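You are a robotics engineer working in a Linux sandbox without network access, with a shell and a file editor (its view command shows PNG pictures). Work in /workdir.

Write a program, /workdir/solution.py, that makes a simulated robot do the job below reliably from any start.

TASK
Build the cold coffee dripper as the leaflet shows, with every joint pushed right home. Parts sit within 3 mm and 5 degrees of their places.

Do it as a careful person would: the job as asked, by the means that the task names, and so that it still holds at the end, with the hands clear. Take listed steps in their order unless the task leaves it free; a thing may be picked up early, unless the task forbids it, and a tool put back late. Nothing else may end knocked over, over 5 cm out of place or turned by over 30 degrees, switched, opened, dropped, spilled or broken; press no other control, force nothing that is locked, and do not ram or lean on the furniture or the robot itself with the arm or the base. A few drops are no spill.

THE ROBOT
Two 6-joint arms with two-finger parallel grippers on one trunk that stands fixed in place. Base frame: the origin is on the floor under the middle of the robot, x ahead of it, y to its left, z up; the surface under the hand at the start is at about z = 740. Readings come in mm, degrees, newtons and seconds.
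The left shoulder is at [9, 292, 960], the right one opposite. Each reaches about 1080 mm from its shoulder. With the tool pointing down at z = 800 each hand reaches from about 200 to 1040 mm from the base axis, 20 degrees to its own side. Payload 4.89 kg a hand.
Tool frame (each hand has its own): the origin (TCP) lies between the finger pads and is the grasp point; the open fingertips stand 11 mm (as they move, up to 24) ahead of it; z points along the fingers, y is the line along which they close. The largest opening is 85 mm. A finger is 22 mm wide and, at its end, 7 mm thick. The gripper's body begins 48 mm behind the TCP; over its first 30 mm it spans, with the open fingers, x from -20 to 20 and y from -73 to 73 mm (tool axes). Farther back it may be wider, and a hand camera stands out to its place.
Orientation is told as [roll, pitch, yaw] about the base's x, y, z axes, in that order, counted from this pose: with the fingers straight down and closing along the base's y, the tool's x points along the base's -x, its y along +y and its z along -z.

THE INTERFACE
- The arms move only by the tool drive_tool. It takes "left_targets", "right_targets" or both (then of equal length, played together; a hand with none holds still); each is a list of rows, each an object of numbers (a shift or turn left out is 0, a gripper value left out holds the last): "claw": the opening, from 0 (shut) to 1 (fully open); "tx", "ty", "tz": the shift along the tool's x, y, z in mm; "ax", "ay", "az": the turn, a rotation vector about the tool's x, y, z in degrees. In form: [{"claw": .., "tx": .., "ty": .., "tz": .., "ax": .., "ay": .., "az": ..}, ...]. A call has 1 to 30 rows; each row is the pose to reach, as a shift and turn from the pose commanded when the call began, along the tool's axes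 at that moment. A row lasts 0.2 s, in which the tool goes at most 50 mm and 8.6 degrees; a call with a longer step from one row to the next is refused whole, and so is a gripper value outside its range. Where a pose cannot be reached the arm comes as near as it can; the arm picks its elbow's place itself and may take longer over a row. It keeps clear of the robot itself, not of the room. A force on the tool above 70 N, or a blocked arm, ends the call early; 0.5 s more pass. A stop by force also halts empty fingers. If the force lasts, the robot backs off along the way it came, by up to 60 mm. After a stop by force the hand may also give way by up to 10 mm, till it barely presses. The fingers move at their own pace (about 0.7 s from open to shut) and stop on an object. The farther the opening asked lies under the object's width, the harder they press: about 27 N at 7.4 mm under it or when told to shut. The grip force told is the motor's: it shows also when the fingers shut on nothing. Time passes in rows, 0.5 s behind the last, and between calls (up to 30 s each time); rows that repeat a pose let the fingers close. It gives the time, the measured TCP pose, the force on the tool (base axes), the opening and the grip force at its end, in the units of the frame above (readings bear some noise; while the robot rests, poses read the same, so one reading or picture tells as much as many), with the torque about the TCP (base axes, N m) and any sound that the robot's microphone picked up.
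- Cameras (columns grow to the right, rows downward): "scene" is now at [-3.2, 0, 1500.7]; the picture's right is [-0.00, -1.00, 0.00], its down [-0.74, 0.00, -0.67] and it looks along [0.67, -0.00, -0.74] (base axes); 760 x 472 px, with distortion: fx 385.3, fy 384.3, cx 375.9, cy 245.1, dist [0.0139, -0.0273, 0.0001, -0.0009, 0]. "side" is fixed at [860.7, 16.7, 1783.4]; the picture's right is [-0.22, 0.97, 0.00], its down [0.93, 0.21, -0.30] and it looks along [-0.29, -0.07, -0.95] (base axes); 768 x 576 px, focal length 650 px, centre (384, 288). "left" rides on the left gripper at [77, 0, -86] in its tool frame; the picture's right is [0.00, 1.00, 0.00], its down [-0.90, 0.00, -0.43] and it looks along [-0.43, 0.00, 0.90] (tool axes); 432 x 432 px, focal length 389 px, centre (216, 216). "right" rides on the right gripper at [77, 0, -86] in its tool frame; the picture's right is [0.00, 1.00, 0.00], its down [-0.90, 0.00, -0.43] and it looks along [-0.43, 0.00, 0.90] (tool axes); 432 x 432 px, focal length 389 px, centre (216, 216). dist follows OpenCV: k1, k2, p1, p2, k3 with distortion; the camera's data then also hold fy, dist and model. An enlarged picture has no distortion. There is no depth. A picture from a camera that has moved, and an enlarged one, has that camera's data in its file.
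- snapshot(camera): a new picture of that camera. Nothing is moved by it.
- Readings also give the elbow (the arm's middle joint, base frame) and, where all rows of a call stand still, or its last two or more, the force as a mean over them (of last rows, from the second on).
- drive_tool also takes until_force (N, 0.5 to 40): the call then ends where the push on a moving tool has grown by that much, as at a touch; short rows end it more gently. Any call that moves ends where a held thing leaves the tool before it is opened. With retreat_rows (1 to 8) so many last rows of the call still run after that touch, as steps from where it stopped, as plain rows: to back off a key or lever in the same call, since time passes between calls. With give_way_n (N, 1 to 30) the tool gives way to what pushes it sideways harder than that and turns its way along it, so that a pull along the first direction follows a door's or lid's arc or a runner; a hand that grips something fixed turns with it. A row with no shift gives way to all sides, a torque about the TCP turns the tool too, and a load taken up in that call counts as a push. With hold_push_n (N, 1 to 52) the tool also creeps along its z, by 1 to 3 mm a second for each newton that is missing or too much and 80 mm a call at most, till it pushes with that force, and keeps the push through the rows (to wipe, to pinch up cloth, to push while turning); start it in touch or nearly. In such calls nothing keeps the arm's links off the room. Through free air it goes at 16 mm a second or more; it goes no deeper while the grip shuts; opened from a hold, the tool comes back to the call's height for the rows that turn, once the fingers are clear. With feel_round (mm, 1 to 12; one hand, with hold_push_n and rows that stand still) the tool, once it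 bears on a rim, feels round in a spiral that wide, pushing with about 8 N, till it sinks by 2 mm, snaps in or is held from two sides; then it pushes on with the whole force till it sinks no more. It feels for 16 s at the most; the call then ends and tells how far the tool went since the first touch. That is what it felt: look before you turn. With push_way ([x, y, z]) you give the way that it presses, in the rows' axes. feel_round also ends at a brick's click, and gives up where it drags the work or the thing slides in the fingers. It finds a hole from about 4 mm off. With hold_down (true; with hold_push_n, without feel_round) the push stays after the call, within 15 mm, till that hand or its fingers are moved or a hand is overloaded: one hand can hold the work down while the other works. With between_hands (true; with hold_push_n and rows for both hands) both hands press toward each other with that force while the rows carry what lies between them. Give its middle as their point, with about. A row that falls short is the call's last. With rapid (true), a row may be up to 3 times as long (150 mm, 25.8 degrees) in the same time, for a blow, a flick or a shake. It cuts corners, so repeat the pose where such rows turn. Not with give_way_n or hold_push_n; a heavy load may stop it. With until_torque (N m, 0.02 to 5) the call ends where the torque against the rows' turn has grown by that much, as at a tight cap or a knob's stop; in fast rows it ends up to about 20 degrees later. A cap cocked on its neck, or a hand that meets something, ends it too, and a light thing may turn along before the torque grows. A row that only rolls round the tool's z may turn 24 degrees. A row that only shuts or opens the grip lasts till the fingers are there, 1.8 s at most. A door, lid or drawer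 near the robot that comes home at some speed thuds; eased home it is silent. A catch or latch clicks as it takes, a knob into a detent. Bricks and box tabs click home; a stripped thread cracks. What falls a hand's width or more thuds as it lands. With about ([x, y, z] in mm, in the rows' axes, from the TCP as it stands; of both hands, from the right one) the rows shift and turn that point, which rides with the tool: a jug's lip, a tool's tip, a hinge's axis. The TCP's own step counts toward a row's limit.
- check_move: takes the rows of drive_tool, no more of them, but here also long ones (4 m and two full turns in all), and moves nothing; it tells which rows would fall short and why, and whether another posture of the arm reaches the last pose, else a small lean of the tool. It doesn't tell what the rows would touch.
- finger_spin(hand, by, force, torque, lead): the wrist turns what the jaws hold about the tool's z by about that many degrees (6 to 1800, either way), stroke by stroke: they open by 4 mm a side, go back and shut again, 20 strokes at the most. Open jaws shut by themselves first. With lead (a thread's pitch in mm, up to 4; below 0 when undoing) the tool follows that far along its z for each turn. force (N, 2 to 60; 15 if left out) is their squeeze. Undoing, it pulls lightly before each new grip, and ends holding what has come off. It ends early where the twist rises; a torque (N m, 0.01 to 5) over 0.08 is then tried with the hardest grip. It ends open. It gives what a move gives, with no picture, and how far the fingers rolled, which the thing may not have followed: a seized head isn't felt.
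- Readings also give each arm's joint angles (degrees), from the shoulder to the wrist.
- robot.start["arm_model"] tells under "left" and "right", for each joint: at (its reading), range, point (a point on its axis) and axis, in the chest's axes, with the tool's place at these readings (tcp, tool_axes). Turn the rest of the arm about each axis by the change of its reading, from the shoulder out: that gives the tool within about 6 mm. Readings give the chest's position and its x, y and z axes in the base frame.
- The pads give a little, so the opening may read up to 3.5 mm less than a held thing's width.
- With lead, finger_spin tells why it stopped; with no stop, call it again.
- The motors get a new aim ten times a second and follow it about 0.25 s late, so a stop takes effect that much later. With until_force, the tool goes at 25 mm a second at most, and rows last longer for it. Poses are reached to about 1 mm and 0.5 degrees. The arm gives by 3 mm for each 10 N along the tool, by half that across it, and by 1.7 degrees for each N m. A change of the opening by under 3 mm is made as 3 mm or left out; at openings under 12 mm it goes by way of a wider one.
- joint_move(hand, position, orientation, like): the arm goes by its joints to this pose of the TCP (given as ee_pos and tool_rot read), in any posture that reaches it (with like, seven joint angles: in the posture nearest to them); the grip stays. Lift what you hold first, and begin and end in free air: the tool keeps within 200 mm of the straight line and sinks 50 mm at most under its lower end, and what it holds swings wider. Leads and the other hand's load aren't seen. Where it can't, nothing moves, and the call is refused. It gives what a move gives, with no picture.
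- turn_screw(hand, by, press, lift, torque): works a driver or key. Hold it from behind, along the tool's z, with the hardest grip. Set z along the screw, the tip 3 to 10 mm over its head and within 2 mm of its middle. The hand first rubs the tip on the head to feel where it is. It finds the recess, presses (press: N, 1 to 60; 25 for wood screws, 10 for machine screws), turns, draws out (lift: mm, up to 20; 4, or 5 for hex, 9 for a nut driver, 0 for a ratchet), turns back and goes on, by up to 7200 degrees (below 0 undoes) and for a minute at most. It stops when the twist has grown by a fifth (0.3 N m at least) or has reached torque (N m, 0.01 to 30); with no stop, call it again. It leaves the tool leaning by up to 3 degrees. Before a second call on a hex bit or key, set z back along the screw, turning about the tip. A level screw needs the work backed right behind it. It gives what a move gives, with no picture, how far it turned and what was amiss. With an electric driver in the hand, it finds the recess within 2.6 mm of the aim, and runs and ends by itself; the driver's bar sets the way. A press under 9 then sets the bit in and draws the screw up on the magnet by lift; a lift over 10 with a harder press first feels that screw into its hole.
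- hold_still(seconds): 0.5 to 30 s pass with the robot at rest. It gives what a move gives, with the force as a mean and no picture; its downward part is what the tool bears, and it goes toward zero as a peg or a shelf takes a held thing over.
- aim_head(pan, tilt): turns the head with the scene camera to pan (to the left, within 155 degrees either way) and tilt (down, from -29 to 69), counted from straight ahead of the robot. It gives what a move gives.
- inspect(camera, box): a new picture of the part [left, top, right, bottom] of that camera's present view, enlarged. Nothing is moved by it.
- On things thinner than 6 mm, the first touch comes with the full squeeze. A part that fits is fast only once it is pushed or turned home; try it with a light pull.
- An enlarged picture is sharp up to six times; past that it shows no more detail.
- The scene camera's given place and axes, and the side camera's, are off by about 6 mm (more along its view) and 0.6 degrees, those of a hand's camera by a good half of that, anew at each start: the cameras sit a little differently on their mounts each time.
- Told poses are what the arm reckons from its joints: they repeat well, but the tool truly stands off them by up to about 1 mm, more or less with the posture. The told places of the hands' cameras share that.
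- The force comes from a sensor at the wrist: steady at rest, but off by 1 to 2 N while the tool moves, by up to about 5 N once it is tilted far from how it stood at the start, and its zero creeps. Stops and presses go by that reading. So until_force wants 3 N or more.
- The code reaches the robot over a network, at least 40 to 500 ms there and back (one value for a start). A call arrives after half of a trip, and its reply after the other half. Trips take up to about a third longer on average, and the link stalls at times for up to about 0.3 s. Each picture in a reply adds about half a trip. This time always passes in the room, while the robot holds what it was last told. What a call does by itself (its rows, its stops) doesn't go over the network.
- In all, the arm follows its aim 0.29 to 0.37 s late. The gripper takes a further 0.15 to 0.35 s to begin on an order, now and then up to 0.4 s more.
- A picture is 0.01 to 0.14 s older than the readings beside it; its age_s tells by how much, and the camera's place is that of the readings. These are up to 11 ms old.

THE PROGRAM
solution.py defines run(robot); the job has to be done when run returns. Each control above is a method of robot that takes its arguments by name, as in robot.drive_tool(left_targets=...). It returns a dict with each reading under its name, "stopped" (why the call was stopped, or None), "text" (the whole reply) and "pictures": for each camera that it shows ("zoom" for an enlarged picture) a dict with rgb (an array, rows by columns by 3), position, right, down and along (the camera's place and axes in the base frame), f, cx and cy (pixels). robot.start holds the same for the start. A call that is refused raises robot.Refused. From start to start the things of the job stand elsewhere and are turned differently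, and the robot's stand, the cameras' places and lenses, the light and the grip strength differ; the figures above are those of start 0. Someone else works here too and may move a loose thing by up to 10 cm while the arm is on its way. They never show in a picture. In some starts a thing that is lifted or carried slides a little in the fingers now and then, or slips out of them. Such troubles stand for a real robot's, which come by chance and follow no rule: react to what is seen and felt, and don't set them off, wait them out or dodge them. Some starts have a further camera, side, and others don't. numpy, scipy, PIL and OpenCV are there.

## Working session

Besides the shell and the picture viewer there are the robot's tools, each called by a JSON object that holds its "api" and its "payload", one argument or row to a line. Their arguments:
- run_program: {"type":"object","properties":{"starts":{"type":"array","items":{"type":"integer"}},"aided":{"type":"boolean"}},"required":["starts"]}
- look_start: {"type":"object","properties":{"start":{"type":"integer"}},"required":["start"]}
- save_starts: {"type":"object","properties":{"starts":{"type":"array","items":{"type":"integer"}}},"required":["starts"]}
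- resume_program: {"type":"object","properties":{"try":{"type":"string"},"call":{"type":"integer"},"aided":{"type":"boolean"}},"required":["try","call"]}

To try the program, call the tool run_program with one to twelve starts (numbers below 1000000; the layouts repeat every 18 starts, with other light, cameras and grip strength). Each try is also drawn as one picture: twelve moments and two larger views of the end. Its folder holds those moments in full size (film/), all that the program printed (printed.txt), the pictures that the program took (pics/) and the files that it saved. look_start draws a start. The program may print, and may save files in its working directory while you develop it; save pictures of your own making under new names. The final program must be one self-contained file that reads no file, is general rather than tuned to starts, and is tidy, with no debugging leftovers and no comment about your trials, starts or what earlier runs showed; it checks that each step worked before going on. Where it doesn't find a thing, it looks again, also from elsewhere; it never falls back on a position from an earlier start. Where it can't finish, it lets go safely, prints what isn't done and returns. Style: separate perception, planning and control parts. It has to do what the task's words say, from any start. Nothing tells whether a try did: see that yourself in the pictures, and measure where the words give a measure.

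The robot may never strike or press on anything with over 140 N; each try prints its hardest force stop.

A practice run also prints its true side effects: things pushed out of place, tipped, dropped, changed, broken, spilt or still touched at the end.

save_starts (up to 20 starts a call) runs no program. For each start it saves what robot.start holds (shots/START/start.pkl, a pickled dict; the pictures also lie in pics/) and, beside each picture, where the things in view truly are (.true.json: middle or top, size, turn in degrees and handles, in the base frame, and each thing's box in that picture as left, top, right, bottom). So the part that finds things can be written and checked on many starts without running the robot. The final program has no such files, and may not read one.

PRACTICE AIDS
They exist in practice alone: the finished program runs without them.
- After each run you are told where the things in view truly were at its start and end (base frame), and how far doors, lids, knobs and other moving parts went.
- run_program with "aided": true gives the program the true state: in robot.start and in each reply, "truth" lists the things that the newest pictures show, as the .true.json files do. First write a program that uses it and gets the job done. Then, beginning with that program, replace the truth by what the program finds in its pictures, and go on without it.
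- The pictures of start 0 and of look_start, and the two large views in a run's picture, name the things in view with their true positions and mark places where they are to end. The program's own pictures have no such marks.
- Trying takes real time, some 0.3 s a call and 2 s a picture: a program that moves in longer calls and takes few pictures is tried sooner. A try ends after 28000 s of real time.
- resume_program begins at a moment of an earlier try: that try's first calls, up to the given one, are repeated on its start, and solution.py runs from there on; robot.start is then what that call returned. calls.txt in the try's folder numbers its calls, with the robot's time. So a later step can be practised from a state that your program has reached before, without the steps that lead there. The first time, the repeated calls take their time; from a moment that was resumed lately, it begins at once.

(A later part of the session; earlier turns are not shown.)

```bash
cd /workdir && cat src/g_job.py
```

```text
# ======================================================================================
# The job
# ======================================================================================

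class Builder:
    PRESS_FORCE = 48.0

    def __init__(self, robot):
        self.link = Link(robot)
        self.head = Head(self.link)
        self.hands = [Hand(self.link, side) for side in ("left", "right")]
        self.arms = [hand.arm for hand in self.hands]
        self.busy_hand = self.hands[0]
        self.scene = Scene()

    # ---- Getting about

    def park(self, hand):
        if np.abs(untwist(inverse(hand.arm.rest) @ hand.pose)).max() > 5:
            hand.travel(hand.arm.rest, self.scene.bodies())

    def take_turn(self, hand):
        """Only one hand at a time is over the work."""
        self.busy_hand = hand
        for other in self.hands:
            if other is not hand:
                self.park(other)

    def engage(self, arm):
        """Give the turn to that arm's hand, and return the hand."""
        self.take_turn(self.hands[self.arms.index(arm)])
        return self.busy_hand

    def nearer_hand(self, point):
        return min(self.hands, key=lambda hand: np.linalg.norm(hand.arm.foot - point))

    def views_of(self, hand, points, distance, blockers, enlarge=True, **wishes):
        self.take_turn(hand)
        views = []
        for tool in plan_viewpoints(hand.arm, hand.aim, points, distance, self.scene.bodies(), blockers, **wishes):
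            hand.travel(tool, self.scene.bodies(), FULL_OPENING)
            views.append(hand.look(points if enlarge else None))
        return views

    # ---- Getting to know the scene

    def prepare(self):
        for hand in self.hands:
            self.park(hand)
        self.head.face(0, 50)
        self.locate_base()
        for hand in self.hands:
            self.calibrate(hand)
        self.park(self.hands[-1])
        self.calibrate_head()
        self.locate_board()
        self.locate_leaflet()
        self.locate_parts()

    def locate_base(self):
        for half_x, half_y, half_yaw in ((170, 180, 12), (280, 400, 45)):
            places = grid(np.arange(600 - half_x, 600 + half_x, 4), np.arange(-half_y, half_y, 4))
            corners = grid(600 + (half_x + 60) * np.array([-1, 1]), (-half_y - 90, half_y + 90), (TABLE_Z,))
            found = self.scene.find_base([self.head.look(corners)], places, range(-half_yaw, half_yaw + 1, 3))
            if found.support > 0.55:
                return self.scene.put_base(found.pose)
        raise Trouble("the base is nowhere to be seen")

    def calibrate(self, hand):
        """Find where the camera sits on the hand, and where the base lies, from views all round it."""
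        scene, views, sign = self.scene, [], hand.arm.sign
        self.take_turn(hand)
        for aim_y, distance, yaw, lean in ((80, 280, 0, -15), (0, 210, 30, 25), (-60, 250, 85, 0), (-80, 250, 0, 0),
                                           (80, 250, -20, 0), (60, 250, -85, 0), (0, 230, -140, 0)):
            tool = aiming(apply(scene.base.pose, (0, sign * aim_y, BASE.height)), distance, sign * yaw, lean)
            if hand.arm.posture(tool).strain[0] < 0.9:
                hand.travel(tool, scene.bodies())
                views.append(hand.look())
        yaws = untwist(scene.base.pose)[5] + np.array([-2, 0, 2])
        found = scene.find_base(views, scene.places_round(scene.base.middle, 32, 32), yaws)
        for _ in range(3):
            hand.mount, found = calibrate_hand(views, found.pose, hand.mount)
        note("calibrate", hand, found, views)  #DBG
        if found.support < 0.6:
            raise Trouble(f"the {hand.side} camera does not show the base clearly")
        scene.put_base(found.pose)

    def calibrate_head(self):
        scene = self.scene
        bodies = [scene.base, scene.board, *scene.fixtures]
        views = [self.head.look(apply(body.pose, body.shape.hull * 1.2)) for body in (scene.base, scene.board)]
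        yaws = untwist(scene.base.pose)[5] + np.array([-1.5, 0, 1.5])
        seen = scene.find_base(views, scene.places_round(scene.base.middle, 40, 40), yaws)
        move = seen.pose @ inverse(scene.base.pose)
        found = fit([Body(body.shape, move @ body.pose) for body in bodies], views, (8, 8, 8, 1, 1, 1), reach=5)
        self.head.correction = inverse(found.move @ move) @ self.head.correction

    def locate_board(self):
        scene = self.scene
        found = scene.find_board([self.head.look(scene.board.surroundings(120))])
        note("board", found)  #DBG
        if BOARD.difference(found.pose, scene.board.pose) > 10:
            scene.lay_out(found.pose)

    def relocate_tower(self):
        """Look whether someone has moved the base, and follow it if so."""
        scene, base = self.scene, self.scene.base
        self.park(self.busy_hand)
        views = [self.head.look(base.surroundings(130))]
        yaws = untwist(base.pose)[5] + np.arange(-45, 46, 3)
        found = scene.find_base(views, scene.places_round(base.middle, 120, 120), yaws)
        here = fit([base], views, (2, 2, 1, FIXED, FIXED, 1), scene.things(but=base))
        note("relocate", found, here)  #DBG
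        if found.support > max(here.support + 0.2, 0.5):
            scene.move_tower(found.pose @ inverse(base.pose))

    def locate_leaflet(self):
        scene = self.scene
        view = self.head.look(apply(scene.board.pose, grid((150, 480), (-400, 400), (0, 260))))
        scene.leaflet.pose = scene.find_leaflet([view]).pose

    def survey(self, zones, count, slant):
        """Views of each zone: one from the head, and so many from the nearer hand."""
        scene = self.scene
        for hand in self.hands:
            self.park(hand)
        views = [self.head.look(zone) for zone in zones]
        for zone in zones:
            views += self.views_of(self.nearer_hand(zone.mean(axis=0)), zone, 340, [scene.leaflet, *scene.tower],
                                   enlarge=False, count=count, slant=slant)
        note("survey", views)  #DBG
        return views

    def confirm(self, part):
        """Fix a loose part's pose from close by; False if it is not clearly seen near where it was expected."""
        scene, expected = self.scene, part.middle
        for _ in range(2):
            aim = part.middle
            views = self.views_of(self.nearer_hand(aim), part.surroundings(12), 200, scene.things(but=part))
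            found = scene.refine_widely(part, views)
            note("measure", part, found, views)  #DBG
            if not is_plausible(part.shape, found):
                break
            part.pose = scene.settled(part.shape, found.pose)
            if np.linalg.norm(part.middle - aim) < 12:
                break
        if found.support < CONVINCING:
            part.mirages, part.pose = (*part.mirages, expected), None
            part.glimpse = max(part.glimpse or found, found, key=lambda each: each.support)
        return part.pose is not None

    def locate_parts(self, scale=1.0, count=1, slant=10):
        """Bring the loose parts' poses up to date: from afar, and where that leaves doubt, from close by."""
        zones = self.scene.zones(scale)
        views = self.survey(zones, count, slant)
        for part in self.scene.doubted(views):
            self.confirm(part)
        for _ in range(3):
            if all([self.confirm(part) for part in self.scene.find_missing(views, zones)]):
                break

    def measure(self, part):
        """Fix a loose part's pose; if it is not where it was, look for it ever more widely."""
        part.mirages, part.glimpse = (), None
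        for wishes in ({}, {"scale": 1.3, "count": 2, "slant": 25}):
            if part.pose is not None and self.confirm(part):
                return
            self.locate_parts(**wishes)
        for guess in (part.pose, self.scene.seat_of(part)):
            part.pose = guess
            if guess is not None and self.confirm(part):
                return
        if not is_plausible(part.shape, part.glimpse):
            raise Trouble("it is nowhere to be seen")
        part.pose = self.scene.settled(part.shape, part.glimpse.pose)

    def seek_dropped(self, part):
        """Look for a part at the nearer end of its way and all round, and for what it may have knocked.

        If it is not found, it is next expected at the other end.
        """
        ends = (part.origin, self.scene.seat_of(part))
        nearer, farther = sorted(ends, key=lambda end: np.linalg.norm((end - self.busy_hand.pose)[:2, 3]))
        part.pose, part.mirages = nearer, ()
        self.locate_parts()
        if part.pose is None:
            part.pose = farther

    def height_in_seat(self, part):
        """Look how far above home a part stands; infinite if it does not stand in its seat."""
        scene = self.scene
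        points = np.vstack([body.surroundings(5) for body in (part, *scene.carriers(part))])
        for slant in (45, 25):
            views = self.views_of(self.busy_hand, points, 230, [], slant=slant)
            scene.align_tower(part, views)
            found = scene.refine(part, views, part.pose)
            note("tower", part, found, views)  #DBG
            if found.support > 0.5:
                part.pose = found.pose
                beside, above, angle = scene.misfit(part)
                if beside < 3 and angle < 10:
                    return above
        return np.inf

    def has_entered(self, part):
        """Whether a loose part has fallen so far into its seat that pulling it out would lift the tower."""
        seat, measured = self.scene.seat_of(part), part.pose
        offset = part.middle - apply(seat, part.shape.middle)
        if np.linalg.norm(offset) < part.entry + 5:
            part.pose = shift(*offset) @ seat
            if self.height_in_seat(part) < part.entry - 2:
                return True
        part.pose = measured
        return False

    # ---- Handling a part

    def sees(self, hand, part):
        """Whether the part lies before the fingers as thought; corrects its pose a little if so."""
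        view = hand.look(part.surroundings(10))
        found = fit([part], [view], (1, 1, 0.2, 0.3, 0.3, 0.5), self.scene.things(but=part))
        note("recheck", part, found, [view])  #DBG
        if found.support > 0.4:
            part.pose = self.scene.settled(part.shape, found.pose)
        return found.support > 0.4

    def close_on(self, hand, part, plan):
        """From before a part, bring the fingers round it and shut them; gives what went wrong, if anything."""
        if not self.sees(hand, part):
            return "it is not where it was seen"
        tool = part.pose @ plan.grip
        if hand.move(tool @ shift(z=-50), step=10) or hand.move(tool, step=5, until_force=5):
            return "the fingers did not get to it"
        if not self.sees(hand, part):
            return "it is not between the fingers"
        hand.set_opening(0)
        note("gripped", part, hand)  #DBG
        return "the fingers missed it" if abs(hand.opening - plan.width + 0.5) > 3.5 else None

    def grip(self, part, plan):
        """Grip a part as planned; gives the hand and the part's pose in it."""
        note("plan", part, plan)  #DBG
        part.pose = plan.start
        hand, tool = self.engage(plan.arm), plan.start @ plan.grip
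        hand.travel(tool @ shift(z=-STANDOFF), self.scene.bodies(), plan.opening)
        failure = self.close_on(hand, part, plan)
        if failure:
            part.failed_grips += (tool,)
            hand.set_opening(plan.opening)
            hand.move(tool @ shift(z=-STANDOFF), step=15)
            raise Trouble(failure)
        seen = inverse(hand.pose) @ part.pose
        return hand, shift(y=-(seen @ plan.grip)[1, 3]) @ seen

    def take(self, part, plan):
        """Grip a part and lift it; gives the hand."""
        hand, held = self.grip(part, plan)
        clear = plan_unjamming(part, self.scene.seat_of(part))
        hand.load, part.origin, part.pose = Load(part.shape, held, hand.opening, part), part.pose, None
        if clear is not None:
            hand.move(clear @ inverse(held), step=1, until_force=12)
        hand.lift(35, step=8)
        return hand

    def measure_load(self, hand, part):
        """Look how the part lies in the fingers; gives the view and how far it has slid."""
        view = hand.look()
        held = Body(part.shape, view.tool @ hand.load.pose)
        found = self.scene.refine_held(held, view)
        note("held", part, hand, found, [view])  #DBG
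        if found.support < 0.4:
            return view, np.inf
        hand.load.pose = inverse(view.tool) @ found.pose
        return view, part.shape.difference(found.pose, held.pose)

    def lower(self, hand, part, tool):
        """Bring the hand down toward that pose until its load bears on something, and let go."""
        hand.move(shift(z=-5) @ tool, step=4, until_force=4)
        part.pose = hand.pose @ hand.load.pose
        hand.let_go()

    def lay_down(self, hand, part, goal):
        """Put the held part down loose, in that pose."""
        hand.travel(shift(z=45) @ goal @ inverse(hand.load.pose), self.scene.bodies())
        self.measure_load(hand, part)
        tool = goal @ inverse(hand.load.pose)
        blocked = hand.move(shift(z=35) @ tool, step=4, until_force=4)
        self.lower(hand, part, hand.pose if blocked else tool)

    def line_up(self, hand, part, goal_turn):
        """Bring the held part over its seat and measure both; gives the tool's pose with the part home."""
        scene, seat_sought = self.scene, False

        def home():
            return scene.seat_of(part) @ goal_turn @ inverse(hand.load.pose)

        for _ in range(4):
            hand.travel(shift(z=part.entry + 38) @ home(), scene.bodies())
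            view, slide = self.measure_load(hand, part)
            if slide < 3:
                held = Body(part.shape, view.tool @ hand.load.pose)
                if scene.align_tower(part, [view], [held]) > 0.4 or seat_sought:
                    return home()
                self.relocate_tower()
                seat_sought = True
        raise Trouble("it cannot be made out in the fingers")

    def set_in(self, hand, part, goal_turn):
        """Lead the held part into its seat, push as hard as the grip allows, and let go."""
        scene, entered = self.scene, max(part.entry - 3, 6)

        def height():
            return (hand.pose @ hand.load.pose - scene.seat_of(part))[2, 3]

        for _ in range(3):
            home = self.line_up(hand, part, goal_turn)
            hand.move(shift(z=part.entry + 14) @ home, step=8)
            note("hover", part, hand, home)  #DBG
            hand.move(shift(z=-3) @ home, step=2, until_force=6)
            note("touch", part, hand, home)  #DBG
            for feel in ({}, {"feel_round": 4}):
                hand.push_down(hand.safe_push, **feel)
                note("push", part, hand, home)  #DBG
                if height() > entered:
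                    self.measure_load(hand, part)
                if height() < entered:
                    part.pose = shift(z=max(height(), 0)) @ scene.seat_of(part)
                    return hand.let_go()
            hand.lift(20)
        raise Trouble("it does not go into its seat")

    def shove(self, part):
        """Push a part that cannot be gripped into the open."""
        plan = plan_shove(self.arms, part, self.scene)
        if not plan:
            raise Trouble("it cannot be got at where it lies")
        arm, start, end = plan
        note("say", "FAKE shove", part.name, start[:3, 3], end[:3, 3], start[:3, 2])  #DBG
        hand = self.engage(arm)
        hand.travel(start @ shift(z=-STANDOFF), self.scene.bodies(), 0)
        if not hand.move(start, step=5, until_force=5):
            hand.move(end, step=5, until_force=8)
            part.pose = shift(*0.85 * (hand.pose - start)[:2, 3]) @ part.pose
        hand.move(hand.aim @ shift(z=-STANDOFF), step=15)

    def mount(self, part):
        """Fetch a part and set it in; one that lies badly is first moved elsewhere."""
        scene = self.scene
        for _ in range(4):
            self.measure(part)
            if self.has_entered(part):
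                return
            if part.origin is not None and not scene.is_aloft(part.shape, part.pose):
                self.check_uprights(part)
            seat = scene.seat_of(part)
            plan = plan_transfer(self.arms, part, seat, scene, HOLDS[part.shape])
            if plan:
                return self.set_in(self.take(part, plan), part, plan.goal_turn)
            plan, goal = plan_detour(self.arms, part, seat, scene)
            if plan:
                self.lay_down(self.take(part, plan), part, goal @ plan.goal_turn)
            else:
                self.shove(part)
        raise Trouble("it cannot be gripped where it lies")

    def straighten(self, part, height):
        """Set right a part that leans in its seat, so far above home."""
        seat = self.scene.seat_of(part)
        plan = plan_transfer(self.arms, part, seat, self.scene, HOLDS[part.shape])
        if plan:
            hand, held = self.grip(part, plan)
            hand.move(shift(z=height) @ seat @ inverse(held), step=1, until_force=12)
            note("hover", part, hand, seat @ inverse(held))  #DBG
            hand.push_down(hand.safe_push)
            note("push", part, hand, seat @ inverse(held))  #DBG
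            part.pose = hand.pose @ held
            hand.let_go()

    def press(self, part):
        """Press a part down with the shut fingers."""
        arm, tools = plan_press(self.arms, part, self.scene.base, self.busy_hand.arm)
        hand = self.engage(arm)
        for tool in tools:
            hand.travel(shift(z=part.mouth + 25) @ tool, self.scene.bodies(), 0)
            early = hand.move(shift(z=10) @ tool, step=5, until_force=6)
            touched = not early and hand.move(shift(z=-12) @ tool, step=3, until_force=6)
            note("felt", part, hand, tool)  #DBG
            if touched:
                hand.push_down(self.PRESS_FORCE)
                note("pressed", part, hand, tool)  #DBG
            hand.lift(part.mouth + 30)
            if not touched:
                raise Trouble("the fingers did not find its top where it was seen")

    def press_home(self, part):
        """Press a part until it is seen to be home; one that is not counts as loose again."""
        height = self.height_in_seat(part)
        for tolerance in (1.2, 1.8, 2.6):
            if np.isfinite(height) and self.scene.leans(part):
                self.straighten(part, height)
                height = self.height_in_seat(part)
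            if np.isfinite(height):
                self.press(part)
                height = self.height_in_seat(part)
                if height < tolerance and not self.scene.leans(part, 2 * tolerance):
                    return
        part.mounted = False
        raise Trouble("it does not go right home" if np.isfinite(height) else "it does not stand in its seat")

    def check_uprights(self, part):
        """Look whether the uprights under a part have been pulled up or knocked, and press them home again if so."""
        for carrier in self.scene.carriers(part):
            if isinstance(carrier.shape, Upright) and (self.height_in_seat(carrier) > 1.5 or self.scene.leans(carrier)):
                self.press_home(carrier)

    def put_back(self, hand):
        """Lay down what is still in the hand: where it came from, else in a free place, else straight below."""
        if hand.load is None:
            return
        scene, part = self.scene, hand.load.part
        goal = part.origin
        if scene.is_aloft(part.shape, goal):
            place = min(scene.free_places(part), key=lambda each: np.linalg.norm(each - hand.arm.foot[:2]))
            goal = scene.resting(part.shape, pose(rotation=goal[:3, :3]), place)
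        try:
            self.lay_down(hand, part, goal)
        except NoWay:
            lowest = apply(hand.pose @ hand.load.pose, part.shape.hull)[:, 2].min()
            self.lower(hand, part, shift(z=TABLE_Z - lowest) @ hand.pose)

    def install(self, part):
        """Get a part home, from whatever state the last attempt has left."""
        self.put_back(self.busy_hand)
        for carrier in self.scene.carriers(part):
            if not carrier.mounted:
                self.install(carrier)
        if part.pose is None and part.origin is not None:
            self.seek_dropped(part)
        if not part.mounted:
            self.mount(part)
            part.mounted = True
        self.press_home(part)

    # ---- The whole job

    def inspect_dripper(self):
        """The names of the parts that are seen out of their places in the finished dripper."""
        scene = self.scene
        points = np.vstack([part.surroundings(5) for part in scene.tower])
        views = self.views_of(self.busy_hand, points, 360, [], count=3, slant=52)
        scene.move_tower(fit([scene.base], views, (2, 2, 1, FIXED, FIXED, 0.5), scene.things(but=scene.base)).move)
        astray = []
        for part in scene.tower[1:]:
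            found = fit([part], views, (2, 2, 1, 1, 1, 1), scene.things(but=part))
            off = np.linalg.norm(apply(found.pose - scene.base.pose @ part.seat, part.shape.middle))
            note("final", part, found, off, views if part.name == "lid" else None)  #DBG
            if found.support < 0.3 or off > 3 or angle_between(found.pose[:3, 2], UP) > 5:
                astray.append(part.name)
        return astray

    def build(self):
        undone = self.scene.loose
        try:
            persist("the survey", self.prepare, attempts=3)
            while undone:
                persist(f"the {undone[0].name}", lambda: self.install(undone[0]), attempts=10)
                undone.pop(0)
            astray = self.inspect_dripper()
            print(f"Built, but seen out of place: {', '.join(astray)}." if astray else "The dripper is built.")
        except Trouble as trouble:
            names = [name for name, part in self.scene.parts.items() if part in undone or not part.mounted]
            print(f"Stopped: {trouble}. Not done: {', '.join(names) or 'the last look'}.")
        for hand in sorted(self.hands, key=lambda hand: hand is not self.busy_hand):
            try:
                self.put_back(hand)
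                self.park(hand)
            except Trouble as trouble:
                print(f"The {hand.side} hand could not be cleared: {trouble}.")


def persist(name, step, attempts):
    """Do a step, beginning it anew whenever it goes wrong."""
    for _ in range(attempts):
        try:
            return step()
        except Trouble as trouble:
            print(f"Trouble with {name}: {trouble}.")
    raise Trouble(f"gave up on {name}")


def run(robot):
    Builder(robot).build()
```

View /workdir/runs/034_start145/film.png

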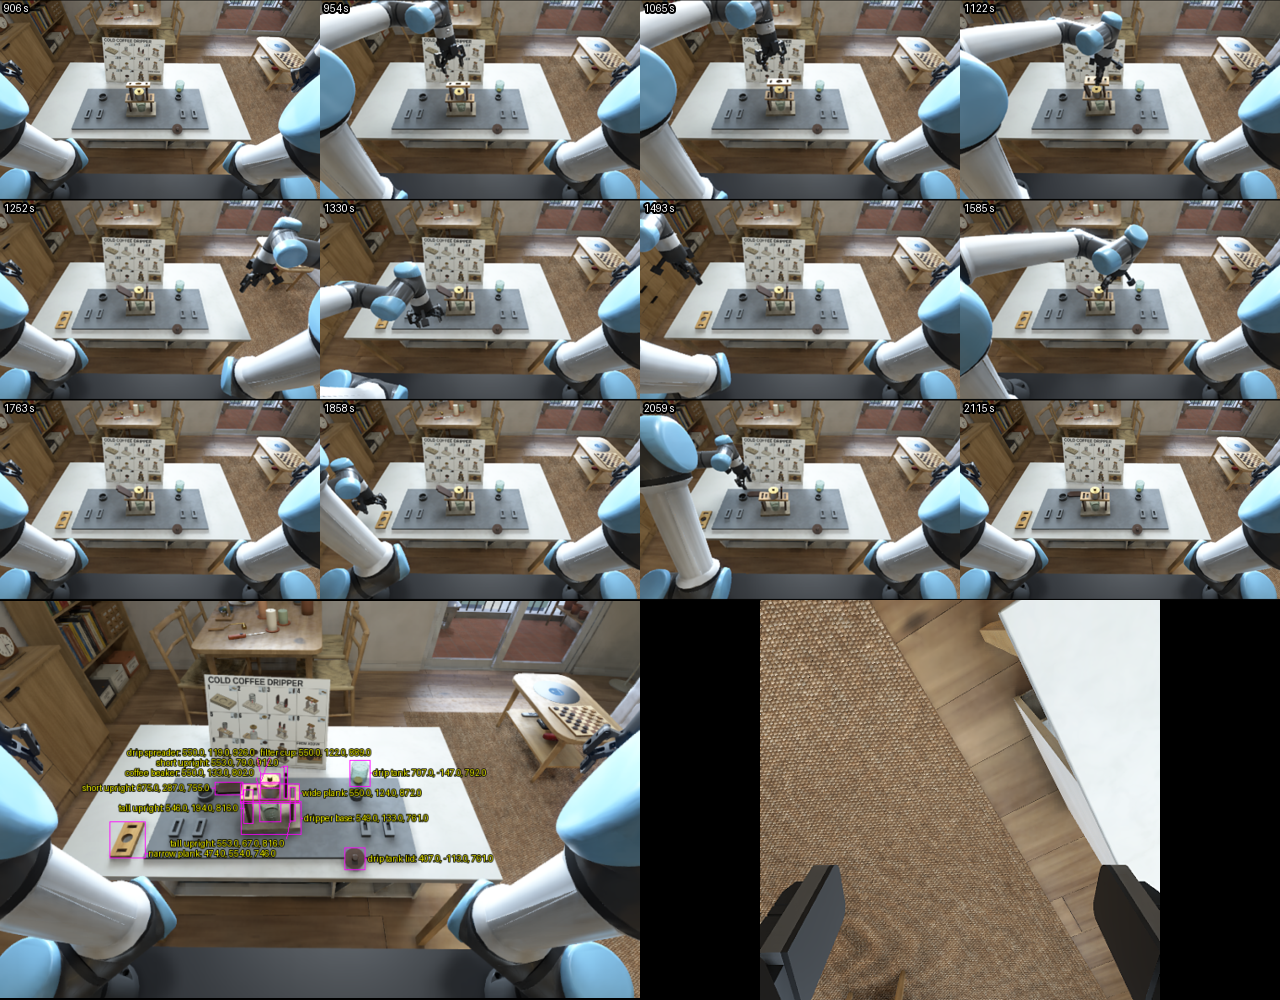

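```bash
cd /workdir && sed -n 500,600p runs/031_start145/calls.txt | cut -c1-120 | paste - - - | column -t | head -50; ls runs/032_start145 runs/031_start145; cat runs/031_start145/printed.txt
```

```text
runs/031_start145:
calls.txt
film
film.png
pics
printed.txt
solution.py

runs/032_start145:
calls.txt
film
film.png
log.pkl
log.txt
pics
printed.txt
solution.py
Trouble with the left tall upright: it slipped out of the fingers.
Trouble with the narrow plank: it slipped out of the fingers.
Trouble with the narrow plank: it slipped out of the fingers.
Trouble with the narrow plank: it slipped out of the fingers.
Trouble with the narrow plank: it does not go into its seat.
Trouble with the narrow plank: it cannot be made out in the fingers.
Trouble with the tank: it slipped out of the fingers.
The dripper is built.bash: column: command not found
```

```bash
cd /workdir && cut -c1-210 runs/033_start145/log.txt | head -70; sed -n 530,560p runs/034_start145/calls.txt | paste - - - | column -t
```

```text
 941.6 c25 survey 
 941.6 c25 find check narrow plank 0.03 at [642.1 -52.6 755.6] tilt 0.8 err [  89.1 -149.6 -204.4] true tilt 24
 950.3 c29 measure narrow plank 0.42 at [649.2 -13.6 823.6] tilt 133.7 err [  96.2 -110.6 -136.4] true tilt 24 moved [ 5.  42.2 77.8]
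 950.3 c29 find usual_attitudes lid 0.85 at [ 407.2 -114.   761.5] tilt 22.4 err [-0.8 -1.   0.5] true tilt 22
 950.3 c29 find usual_attitudes tank 0.74 at [ 707.6 -147.3  792.8] tilt 0.5 err [ 0.6 -0.3  0.8] true tilt 0
 950.3 c29 find usual_attitudes narrow plank 0.27 at [ 752.  -154.   760.6] tilt 8.8 err [ 199.  -251.  -199.4] true tilt 24
 950.3 c29 find all_attitudes narrow plank 0.57 at [778.  125.4 823.2] tilt 98.3 err [ 225.    28.4 -136.8] true tilt 24
 998.4 c35 measure narrow plank 0.69 at [790.  161.2 827.2] tilt 88.2 err [ 237.    64.2 -132.8] true tilt 24 moved [ 5.7 42.1  2.9]
1020.6 c39 measure narrow plank 0.62 at [791.  132.4 796.9] tilt 90.6 err [ 238.    35.4 -163.1] true tilt 24 moved [  1.  -28.7 -30.1]
1020.6 c39 find usual_attitudes narrow plank 0.00 None
1020.6 c39 find all_attitudes narrow plank 0.48 at [358.7 238.8 817.4] tilt 60.7 err [-194.3  141.8 -142.6] true tilt 24
1060.7 c43 measure narrow plank 0.63 at [383.2 235.9 826.8] tilt 72.1 err [-169.8  138.9 -133.2] true tilt 24 moved [24.  -2.9 10.5]
1060.7 c43 find usual_attitudes narrow plank 0.00 None
1060.7 c43 find all_attitudes narrow plank 0.54 at [ 365.8 -164.6  810.8] tilt 103.1 err [-187.2 -261.6 -149.2] true tilt 24
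1105.1 c48 measure narrow plank 0.68 at [ 399.5 -211.4  779.9] tilt 67.2 err [-153.5 -308.4 -180.1] true tilt 24 moved [ 34.  -46.9 -34.6]
1126.9 c52 measure narrow plank 0.50 at [ 398.9 -223.6  783.6] tilt 69.2 err [-154.1 -320.6 -176.4] true tilt 24 moved [ -0.7 -12.2   3.9]
1155.6 c57 measure narrow plank 0.76 at [553.   97.8 960.6] tilt 24.4 err [0.  0.8 0.6] true tilt 24 moved [7.4 1.6 6.5]
1163.0 c61 align 0.48 [-0.1  0.6 -0.4] yaw 0.2
1163.0 c61 tower narrow plank 0.32 off [ 8.5 -6.9 -0.7  0.2 11.2  0.9] at [552.9  90.  953.4] tilt 11.2 err [-0.1 -7.  -6.6] true tilt 24
1173.4 c65 align 0.40 [ 2.4 -0.6 -0.1] yaw -0.0
1173.4 c65 tower narrow plank 0.46 off [ 5.6 -0.2  5.1  0.7  8.1  1.1] at [552.   95.9 959.2] tilt 8.1 err [-1.  -1.1 -0.8] true tilt 24
1173.4 c65 plan narrow plank L cost 3.1 lean 0 w 58 tooltilt 24 open 85
1179.6 c67 recheck narrow plank 0.94 at [554.6  97.3 960.5] tilt 24.4 err [1.6 0.3 0.5] true tilt 24 moved [ 1.5 -0.5 -0.1]
1185.0 c70 recheck narrow plank 0.95 at [554.6  96.9 960.4] tilt 24.4 err [ 1.6 -0.1  0.4] true tilt 24 moved [ 0.  -0.4 -0.1]
1187.7 c71 gripped narrow plank 58.0 28.6 [-0.6  0.7  3.3]
1196.2 c75 slide slid 0.95 fast 0.94 [-0.3 -1.   0.   0.3 -0.1 -0.6]
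1196.2 c75 held narrow plank w 58.0 sup 0.94 slid [-0.3 -1.  -0.1  0.1 -0.  -0.4]
1196.2 c75 align 0.57 [-0.3  1.6  0.2] yaw -0.0
1198.8 c76 hover narrow plank off [-0.2  0.4 25.7] [ 0.2  0.  -0.3] F [ 0.8 -0.1 -1. ] w 58.0 | 
1201.7 c77 touch narrow plank off [ 0.2  0.3 10.9] [ 0.1 -0.2  0.1] F [ 1.4 -0.2 -1.2] w 58.0 | 
1204.3 c78 push narrow plank off [ 0.7 -0.7  9.3] [ 0.4 -0.1  0.1] F [ 0.7  0.3 17.1] w 58.0 | 
1204.3 c79 slide slid 0.94 fast 0.71 [ 0.5 -0.2 -1.2 -0.1 -2.   0.2]
1204.3 c79 held narrow plank w 58.0 sup 0.94 slid [ 0.5 -0.2 -1.2 -0.1 -2.   0.2]
1222.0 c80 push narrow plank off [-0.4 -0.6  7.5] [-0.   0.1 -0.6] F [ 1.3 -0.4  3.7] w 58.0 | the left tool went since the first touch: [-1.2, 0.2, -1.6]
1222.0 c81 slide slid 0.94 fast 0.94 [ 0.  -0.  -0.1 -0.1 -0.2  0.1]
1222.0 c81 held narrow plank w 58.0 sup 0.94 slid [-0.  -0.  -0.  -0.  -0.1  0.1]
1227.5 c85 slide slid 0.46 fast 0.15 [ -1.    0.1  11.3  -0.1 -32.8   0.1]
1227.5 c85 held narrow plank w 58.0 sup 0.46 slid [ -1.    0.1  11.3  -0.1 -32.8   0.1]
1231.3 c87 slide slid 0.94 fast 0.43 [ 14.4  -0.2  -2.6  -0.1 -16.4   0. ]
1231.3 c87 held narrow plank w 58.0 sup 0.94 slid [ 14.4  -0.2  -2.6  -0.1 -16.4   0. ]
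1234.1 c89 slide slid 0.94 fast 0.94 [-0.9  0.   0.8  0.   1.  -0.1]
1234.1 c89 held narrow plank w 58.0 sup 0.94 slid [ 0. -0.  0. -0. -0. -0.]
1234.1 c89 align 0.53 [-0.2 -0.7 -0. ] yaw -0.0
1236.8 c90 hover narrow plank off [-0.  -0.1 26.1] [ 0.3  0.2 -0. ] F [ 2.2 -2.2  1.3] w 58.0 | 
1239.2 c91 touch narrow plank off [ 0.7  0.3 16.6] [ 0.4  0.4 -0. ] F [ 2.6 -1.   2.7] w 58.0 | 
1241.7 c92 push narrow plank off [ 0.3  0.2 15.6] [0.5 0.7 0.2] F [ 2.8 -1.1 16.1] w 58.0 | 
1241.7 c93 slide slid 0.94 fast 0.60 [-0.9  0.   0.1 -0.   3.4 -0.1]
1241.7 c93 held narrow plank w 58.0 sup 0.94 slid [-0.9  0.   0.1 -0.   3.4 -0.1]
1259.4 c94 push narrow plank off [-0.4  0.1 14.5] [-0.2  0.4  0.6] F [ 2.5 -0.9  9.7] w 58.0 | the left tool went since the first touch: [-0.4, 0.2, -0.7]
1259.4 c95 slide slid 0.94 fast 0.94 [ 0.5 -0.  -0.3 -0.  -0.9 -0. ]
1259.4 c95 held narrow plank w 58.0 sup 0.94 slid [-0.1  0.  -0.   0.  -0.2 -0. ]
1263.3 c98 slide slid 0.92 fast 0.11 [  2.6   0.    3.8   0.1 -21.4  -0. ]
1263.3 c98 held narrow plank w 58.0 sup 0.92 slid [  2.6   0.    3.8   0.1 -21.4  -0. ]
1266.3 c100 slide slid 0.93 fast 0.93 [ 0.1  0.   0.1  0.  -0.1  0. ]
1266.3 c100 held narrow plank w 58.0 sup 0.93 slid [ 0.1 -0.  -0.   0.  -0.   0. ]
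1266.3 c100 align 0.45 [ 1.  -2.3  0. ] yaw 0.1
1269.1 c101 hover narrow plank off [ 0.  -0.6 24.4] [ 0.1 -0.2 -0.3] F [ 2.4 -2.6  2. ] w 58.0 | 
1271.4 c102 touch narrow plank off [ 0.1 -0.6 16.2] [ 0.1  0.3 -0. ] F [ 3.2 -2.7  3.1] w 58.0 | 
1273.9 c103 push narrow plank off [ 0.2 -0.2 15.4] [0.3 0.5 0.1] F [ 3.2 -2.8 14.5] w 58.0 | 
1273.9 c104 slide slid 0.92 fast 0.18 [ 0.9 -0.  -2.5  0.1  4.3 -0. ]
1273.9 c104 held narrow plank w 58.0 sup 0.92 slid [ 0.9 -0.  -2.5  0.1  4.3 -0. ]
1291.8 c105 push narrow plank off [-0.6 -0.5 14.9] [ 1.2  0.2 -0.4] F [ 3.2 -2.  10.9] w 58.0 | the left tool went since the first touch: [-0.7, -0.2, -0.6]
1291.8 c106 slide slid 0.93 fast 0.93 [-1.1 -0.   1.1 -0.   0.9  0. ]
1291.8 c106 held narrow plank w 58.0 sup 0.93 slid [ 0.  -0.   0.1 -0.   0.   0. ]
1293.9 c107 PRINT Trouble with the narrow plank: it does not go into its seat.
1297.9 c109 slide slid 0.94 fast 0.94 [-1.1  0.1  1.  -0.   0.9 -0. ]
1297.9 c109 held narrow plank w 58.0 sup 0.94 slid [-0.   0.1  0.  -0.   0.   0. ]
1304.5 c112 opened at [677.3 281.9 781.5] w 72.0 F [ 1.4 -2.6  5.1]
1318.0 c118 measure narrow plank 0.77 at [667.5 265.7 757.4] tilt 0.6 err [-0.5 -1.3  1.4] true tilt 0 moved [ -5.1  -1.2 -14.8]
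1325.0 c122 measure narrow plank 0.78 at [667.4 266.8 756.8] tilt 0.1 err [-0.6 -0.2  0.8] true tilt 0 moved [-0.   1.1 -0.6]bash: column: command not found
```

```bash
cd /workdir && sed -n 515,560p runs/031_start145/calls.txt | paste - - - ; echo; sed -n 530,556p runs/034_start145/calls.txt | paste - - - ; cut -c1-210 runs/033_start145/log.txt | tail -n +71 | head -60; ls runs/034_start145/pics | head -20; cut -c1-200 runs/032_start145/log.txt | head -30
```

```text
515 1116.9 s drive_tool	516 1117.3 s snapshot	517 1119.4 s drive_tool
518 1119.7 s snapshot	519 1122.1 s drive_tool	520 1123.7 s drive_tool
521 1126.2 s drive_tool	522 1126.4 s snapshot	523 1144.0 s drive_tool
524 1144.2 s snapshot	525 1146.1 s drive_tool	526 1147.9 s drive_tool
527 1148.2 s snapshot	528 1154.4 s drive_tool	529 1155.6 s drive_tool
530 1155.8 s inspect	531 1163.3 s drive_tool	532 1163.5 s snapshot
533 1166.4 s drive_tool	534 1167.9 s drive_tool	535 1170.2 s hold_still
536 1175.5 s drive_tool	537 1176.6 s drive_tool	538 1176.9 s inspect
539 1177.3 s inspect	540 1177.7 s inspect	541 1178.1 s inspect
542 1178.6 s inspect	543 1179.1 s inspect	544 1181.5 s drive_tool
545 1184.4 s drive_tool	546 1184.7 s snapshot	547 1187.6 s drive_tool
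548 1187.9 s snapshot	549 1191.4 s drive_tool	550 1191.7 s snapshot
551 1194.5 s drive_tool	552 1194.8 s snapshot	553 1199.0 s drive_tool
554 1202.6 s drive_tool	555 1202.8 s snapshot	556 1205.8 s drive_tool
557 1206.1 s snapshot	558 1210.4 s drive_tool	559 1214.7 s drive_tool
560 1215.0 s inspect		

530 1148.7 s inspect	531 1156.1 s drive_tool	532 1156.4 s snapshot
533 1159.3 s drive_tool	534 1163.3 s drive_tool	535 1165.6 s hold_still
536 1170.9 s drive_tool	537 1172.0 s drive_tool	538 1172.4 s snapshot
539 1172.8 s snapshot	540 1175.1 s drive_tool	541 1176.3 s aim_head
542 1176.6 s snapshot	543 1177.0 s inspect	544 1177.4 s inspect
545 1178.4 s inspect	546 1179.5 s inspect	547 1179.9 s inspect
548 1180.3 s inspect	549 1180.7 s inspect	550 1181.1 s inspect
551 1181.6 s inspect	552 1183.3 s drive_tool	553 1186.2 s drive_tool
554 1186.6 s snapshot	555 1189.7 s drive_tool	556 1189.9 s snapshot
1333.1 c126 align 0.36 [-2.2  2.9  1. ] yaw 0.4
1333.1 c126 tower left short upright 0.65 off [-3.9  1.8  2.7 -5.6  0.4  1.3] at [541.6 143.2 912.8] tilt 5.6 err [-1.4  0.2  0.8] true tilt 5
1343.0 c130 align 0.45 [-2.9  2.2  1.6] yaw -0.1
1343.0 c130 tower left short upright 0.72 off [ 1.8 -1.5  0.3 -5.6 -0.   1.6] at [544.2 142.2 912. ] tilt 5.6 err [ 1.2 -0.8  0. ] true tilt 5
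1351.0 c134 align 0.42 [ 2.1 -1.3 -1.1] yaw 0.1
1351.0 c134 tower left short upright 0.79 off [ 0.1  0.5  1.9 -5.1 -0.2  1.8] at [544.3 142.5 912.6] tilt 5.1 err [ 1.3 -0.5  0.6] true tilt 5
1351.0 c134 plan left short upright L cost 2.6 lean 0 w 44 tooltilt 5 open 71
1356.9 c137 recheck left short upright 0.81 at [544.4 143.4 912.6] tilt 5.0 err [1.4 0.4 0.6] true tilt 5 moved [-0.  1. -0.]
1362.3 c140 recheck left short upright 0.83 at [544.5 143.3 912.5] tilt 4.9 err [1.5 0.3 0.5] true tilt 5 moved [ 0.   0.  -0.1]
1365.0 c141 gripped left short upright 44.1 28.0 [ 0.8  1.  -0.3]
1368.1 c142 hover left short upright off [-0.5  0.   2.4] [ 0.   0.2 -0.2] F [ 1.   2.1 -0.4] w 44.1 | 
1370.6 c143 push left short upright off [ 0.  -0.4  0.9] [0.1 0.1 0.1] F [-2.7  2.6 17.2] w 44.1 | 
1373.2 c144 opened at [544.5 137.  946.7] w 58.0 F [ 1.   0.5 -0.7]
1384.3 c150 align 0.34 [ 0.7 -1.  -1.7] yaw -0.3
1384.3 c150 tower left short upright 0.86 off [ 0.4 -1.7  2.7 -1.5 -0.2  0.1] at [544.8 137.3 913.5] tilt 1.5 err [ 0.8 -0.7  0.5] true tilt 2
1396.3 c154 felt left short upright off [ 0.4 -0.1 -1. ] [0.2 0.1 0. ] F [ 1.4 -0.3  0.3] w 0.0 | 
1398.8 c155 pressed left short upright off [ 1.2 -0.6 -2.2] [-0.7 -0.2  0.1] F [-3.2  2.  48.1] w 0.0 | 
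1410.3 c162 align 0.62 [-1.7  2.7  0.4] yaw -0.2
1410.3 c162 tower left short upright 0.78 off [-0.3 -1.1  2.6 -2.6 -0.1 -0.1] at [542.7 141.5 913.8] tilt 2.6 err [-1.3  0.5  1.8] true tilt 2
1410.3 c162 plan left short upright L cost 2.6 lean 0 w 44 tooltilt 3 open 71
1422.2 c166 recheck left short upright 0.89 at [544.8 141.1 913.7] tilt 2.3 err [0.8 0.1 1.7] true tilt 2 moved [ 2.1 -0.1 -0.1]
1427.4 c169 recheck left short upright 0.83 at [544.9 141.  913.5] tilt 2.0 err [0.9 0.  1.5] true tilt 2 moved [ 0.   0.1 -0.2]
1430.1 c170 gripped left short upright 44.1 27.1 [ 1.1  0.4 -0.1]
1431.8 c171 hover left short upright off [ 0.9 -0.1  2.4] [ 0.2  0.3 -0.1] F [2.6 1.2 0.1] w 44.1 | 
1434.3 c172 push left short upright off [ 0.9 -0.7  1.3] [ 0.2  0.3 -0. ] F [-0.8  1.2 15.2] w 44.1 | 
1436.2 c173 opened at [543.8 139.7 947.6] w 58.0 F [ 0.9  0.2 -0.4]
1447.0 c179 align 0.33 [ 2.  -1.5 -1.9] yaw -0.1
1447.0 c179 tower left short upright 0.92 off [ 1.5 -2.3  1.8 -1.5 -0.   0.3] at [544.5 139.3 913. ] tilt 1.5 err [ 0.5 -0.7  1. ] true tilt 2
1459.1 c183 felt left short upright off [ 0.1 -0.2 -0.8] [ 0.2  0.1 -0.1] F [ 0.9  0.3 -0.1] w 0.0 | 
1461.6 c184 pressed left short upright off [ 1.1 -0.7 -1.8] [-0.8 -0.2 -0.1] F [-4.1  3.2 48.2] w 0.0 | 
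1473.3 c191 align 0.64 [0.4 0.8 0.3] yaw 0.1
1473.3 c191 tower left short upright 0.85 off [-0.3 -0.9  2.1 -2.1 -0.   0. ] at [543.1 142.1 913.6] tilt 2.1 err [-0.9  0.1  1.6] true tilt 2
1473.3 c191 plan left short upright L cost 2.6 lean 0 w 44 tooltilt 2 open 71
1485.1 c195 recheck left short upright 0.83 at [545.  141.4 913.5] tilt 1.8 err [ 1.  -0.6  1.5] true tilt 2 moved [ 1.9 -0.3 -0.1]
1490.5 c198 recheck left short upright 0.84 at [545.  141.4 913.3] tilt 1.6 err [ 1.  -0.6  1.3] true tilt 2 moved [ 0.   0.1 -0.2]
1493.2 c199 gripped left short upright 44.1 28.1 [ 1.2  0.3 -0.4]
1494.9 c200 hover left short upright off [ 0.3 -0.6  1.8] [ 0.2  0.1 -0.1] F [ 2.5  1.  -1.2] w 44.1 | 
1497.4 c201 push left short upright off [ 0.5 -0.1  0.6] [ 0.2  0.2 -0.1] F [ 0.7  0.8 15.9] w 44.1 | 
1499.3 c202 opened at [543.7 140.7 947.3] w 58.0 F [ 1.   0.4 -1. ]
1510.2 c208 align 0.35 [ 1.7 -1.1 -2. ] yaw -0.2
1510.2 c208 tower left short upright 0.91 off [ 1.2 -1.9  1.6 -1.5 -0.2  0.3] at [544.4 140.5 913.1] tilt 1.5 err [ 0.4 -0.5  1.1] true tilt 2
1522.6 c212 felt left short upright off [-0.1  0.3 -0.9] [0.1 0.  0.1] F [ 1.1  0.  -0.2] w 0.0 | 
1525.0 c213 pressed left short upright off [ 1.2 -0.3 -1.7] [-0.7 -0.4  0. ] F [-3.9  3.3 48.4] w 0.0 | 
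1536.6 c220 align 0.62 [-0.1  0.1 -0.1] yaw -0.0
1536.6 c220 tower left short upright 0.81 off [-0.3 -0.9  2.2 -2.2  0.  -0. ] at [543.  142.2 913.5] tilt 2.2 err [-1.   0.2  1.5] true tilt 2
1544.0 c224 align 0.38 [-0.1 -0.6 -0.1] yaw 0.1
1544.0 c224 tower right short upright 0.73 off [-0.3 -1.9  8.7 -3.7 -0.   1.4] at [544.   58.5 920. ] tilt 3.7 err [-1.  -0.5  1. ] true tilt 3
1551.6 c228 align 0.39 [ 0.2 -0.6 -0.2] yaw 0.1
1551.6 c228 tower right short upright 0.74 off [ 0.  -1.7  8.6 -3.6  0.   1.5] at [544.3  58.7 919.8] tilt 3.6 err [-0.7 -0.3  0.8] true tilt 3
1551.6 c228 plan right short upright L cost 2.8 lean 0 w 44 tooltilt 4 open 71
1564.3 c232 recheck right short upright 0.87 at [546.1  59.1 919.8] tilt 3.4 err [1.1 0.1 0.8] true tilt 3 moved [ 1.8  0.6 -0. ]
1569.5 c235 recheck right short upright 0.83 at [546.1  59.5 919.8] tilt 3.3 err [1.1 0.5 0.8] true tilt 3 moved [ 0.   0.5 -0. ]
1572.2 c236 gripped right short upright 44.1 27.8 [ 0.8 -0.2  0.1]
1574.3 c237 hover right short upright off [0.1 0.5 8.5] [ 0.   0.2 -0.1] F [ 0.9  1.5 -1. ] w 44.1 | 
1576.8 c238 push right short upright off [ 0.3 -0.6 -2.5] [0.3 0.2 0.1] F [ 0.3 -1.6 14.7] w 44.1 | 
1578.7 c239 opened at [544.6  56.5 944.1] w 58.0 F [ 1.3 -0.3 -0.7]
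1588.9 c245 align 0.93 [ 1.4 -3.1 -1.1] yaw -0.2
1588.9 c245 tower right short upright 0.87 off [-0.3 -0.4  0.7 -1.8  0.1  0.1] at [545.3  55.4 911. ] tilt 1.8 err [ 0.3 -0.6  1. ] true tilt 2
1600.7 c249 felt right short upright off [ 0.3  0.3 -1.2] [-0.  -0.2 -0.2] F [ 1.  -0.5  0.9] w 0.0 | 
1603.2 c250 pressed right short upright off [ 1.1 -1.7 -1.8] [-0.8 -0.7 -0.2] F [-3.4 -1.8 48.5] w 0.0 | 
594_left.json
594_left.png
595_right.json
595_right.png
598_scene.json
598_scene.png
599_zoom.json
599_zoom.png
600_zoom.json
600_zoom.png
601_zoom.json
601_zoom.png
602_zoom.json
602_zoom.png
603_zoom.json
603_zoom.png
604_zoom.json
604_zoom.png
605_zoom.json
605_zoom.png
 941.6 c25 survey 
 941.6 c25 find check narrow plank 0.03 at [641.3 -52.4 755.8] tilt 0.9 err [  88.3 -149.4 -204.2] true tilt 24
 950.3 c29 measure narrow plank 0.34 at [633.5  -5.2 808.5] tilt 128.7 err [  80.5 -102.2 -151.5] true tilt 24 moved [-11.2  49.8  62.2]
 950.3 c29 find usual_attitudes lid 0.82 at [ 407.2 -114.   761.5] tilt 22.5 err [-0.8 -1.   0.5] true tilt 22
 950.3 c29 find usual_attitudes tank 0.73 at [ 707.3 -147.2  793.1] tilt 0.5 err [ 0.3 -0.2  1.1] true tilt 0
 950.3 c29 find usual_attitudes narrow plank 0.26 at [ 751.9 -154.2  759.7] tilt 5.6 err [ 198.9 -251.2 -200.3] true tilt 24
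 950.3 c29 find all_attitudes narrow plank 0.46 at [778.8 121.3 821.7] tilt 97.4 err [ 225.8   24.3 -138.3] true tilt 24
 998.6 c35 measure narrow plank 0.71 at [790.  152.4 819. ] tilt 88.7 err [ 237.    55.4 -141. ] true tilt 24 moved [ 4.6 37.3 -3.6]
1020.6 c39 measure narrow plank 0.60 at [802.1 114.3 817.9] tilt 89.3 err [ 249.1   17.3 -142.1] true tilt 24 moved [ 24.  -38.8  -1.1]
1020.6 c39 find usual_attitudes narrow plank 0.00 None
1020.6 c39 find all_attitudes narrow plank 0.58 at [358.6 223.5 818. ] tilt 60.7 err [-194.4  126.5 -142. ] true tilt 24
1060.6 c43 measure narrow plank 0.68 at [383.3 190.1 826.5] tilt 72.0 err [-169.7   93.1 -133.5] true tilt 24 moved [ 24.2 -33.3   9.6]
1084.9 c47 measure narrow plank 0.55 at [390.8 178.2 831.8] tilt 77.9 err [-162.2   81.2 -128.2] true tilt 24 moved [  7.4 -11.9   5.9]
1084.9 c47 find usual_attitudes narrow plank 0.00 None
1084.9 c47 find all_attitudes narrow plank 0.55 at [373.9 259.7 814.5] tilt 119.3 err [-179.1  162.7 -145.5] true tilt 24
1122.9 c51 measure narrow plank 0.60 at [352.3 231.  793. ] tilt 98.8 err [-200.7  134.  -167. ] true tilt 24 moved [-20.9 -28.8 -23.6]
1171.8 c71 survey 
1171.8 c71 find check tank 0.73 at [ 707.4 -147.2  792.9] tilt 0.5 err [ 0.4 -0.2  0.9] true tilt 0
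1171.8 c71 find check lid 0.83 at [ 407.3 -114.   761.4] tilt 22.6 err [-0.7 -1.   0.4] true tilt 22
1171.8 c71 find usual_attitudes narrow plank 0.00 None
1171.8 c71 find all_attitudes narrow plank 0.52 at [358.5 236.3 818. ] tilt 60.8 err [-194.5  139.3 -142. ] true tilt 24
1215.1 c76 measure narrow plank 0.57 at [388.5 287.7 807.9] tilt 72.0 err [-164.5  190.7 -152.1] true tilt 24 moved [29.5 51.5 -9. ]
1215.1 c76 find usual_attitudes narrow plank 0.00 None
1215.1 c76 find all_attitudes narrow plank 0.52 at [765.1 133.1 801. ] tilt 120.4 err [ 212.1   36.1 -159. ] true tilt 24
1254.8 c80 measure narrow plank 0.66 at [767.1 105.5 790. ] tilt 122.9 err [ 214.1    8.5 -170. ] true tilt 24 moved [  1.9 -27.6 -10.8]
1254.8 c80 find usual_attitudes narrow plank 0.00 None
1254.8 c80 find all_attitudes narrow plank 0.52 at [ 366.4 -167.3  812. ] tilt 103.1 err [-186.6 -264.3 -148. ] true tilt 24
1298.8 c85 measure narrow plank 0.64 at [ 400.8 -198.8  776.2] tilt 67.5 err [-152.2 -295.8 -183.8] true tilt 24 moved [ 34.7 -31.5 -39.4]
1385.2 c119 survey 
1385.2 c119 find check tank 0.77 at [ 707.5 -147.4  793.2] tilt 0.8 err [ 0.5 -0.4  1.2] true tilt 0
```

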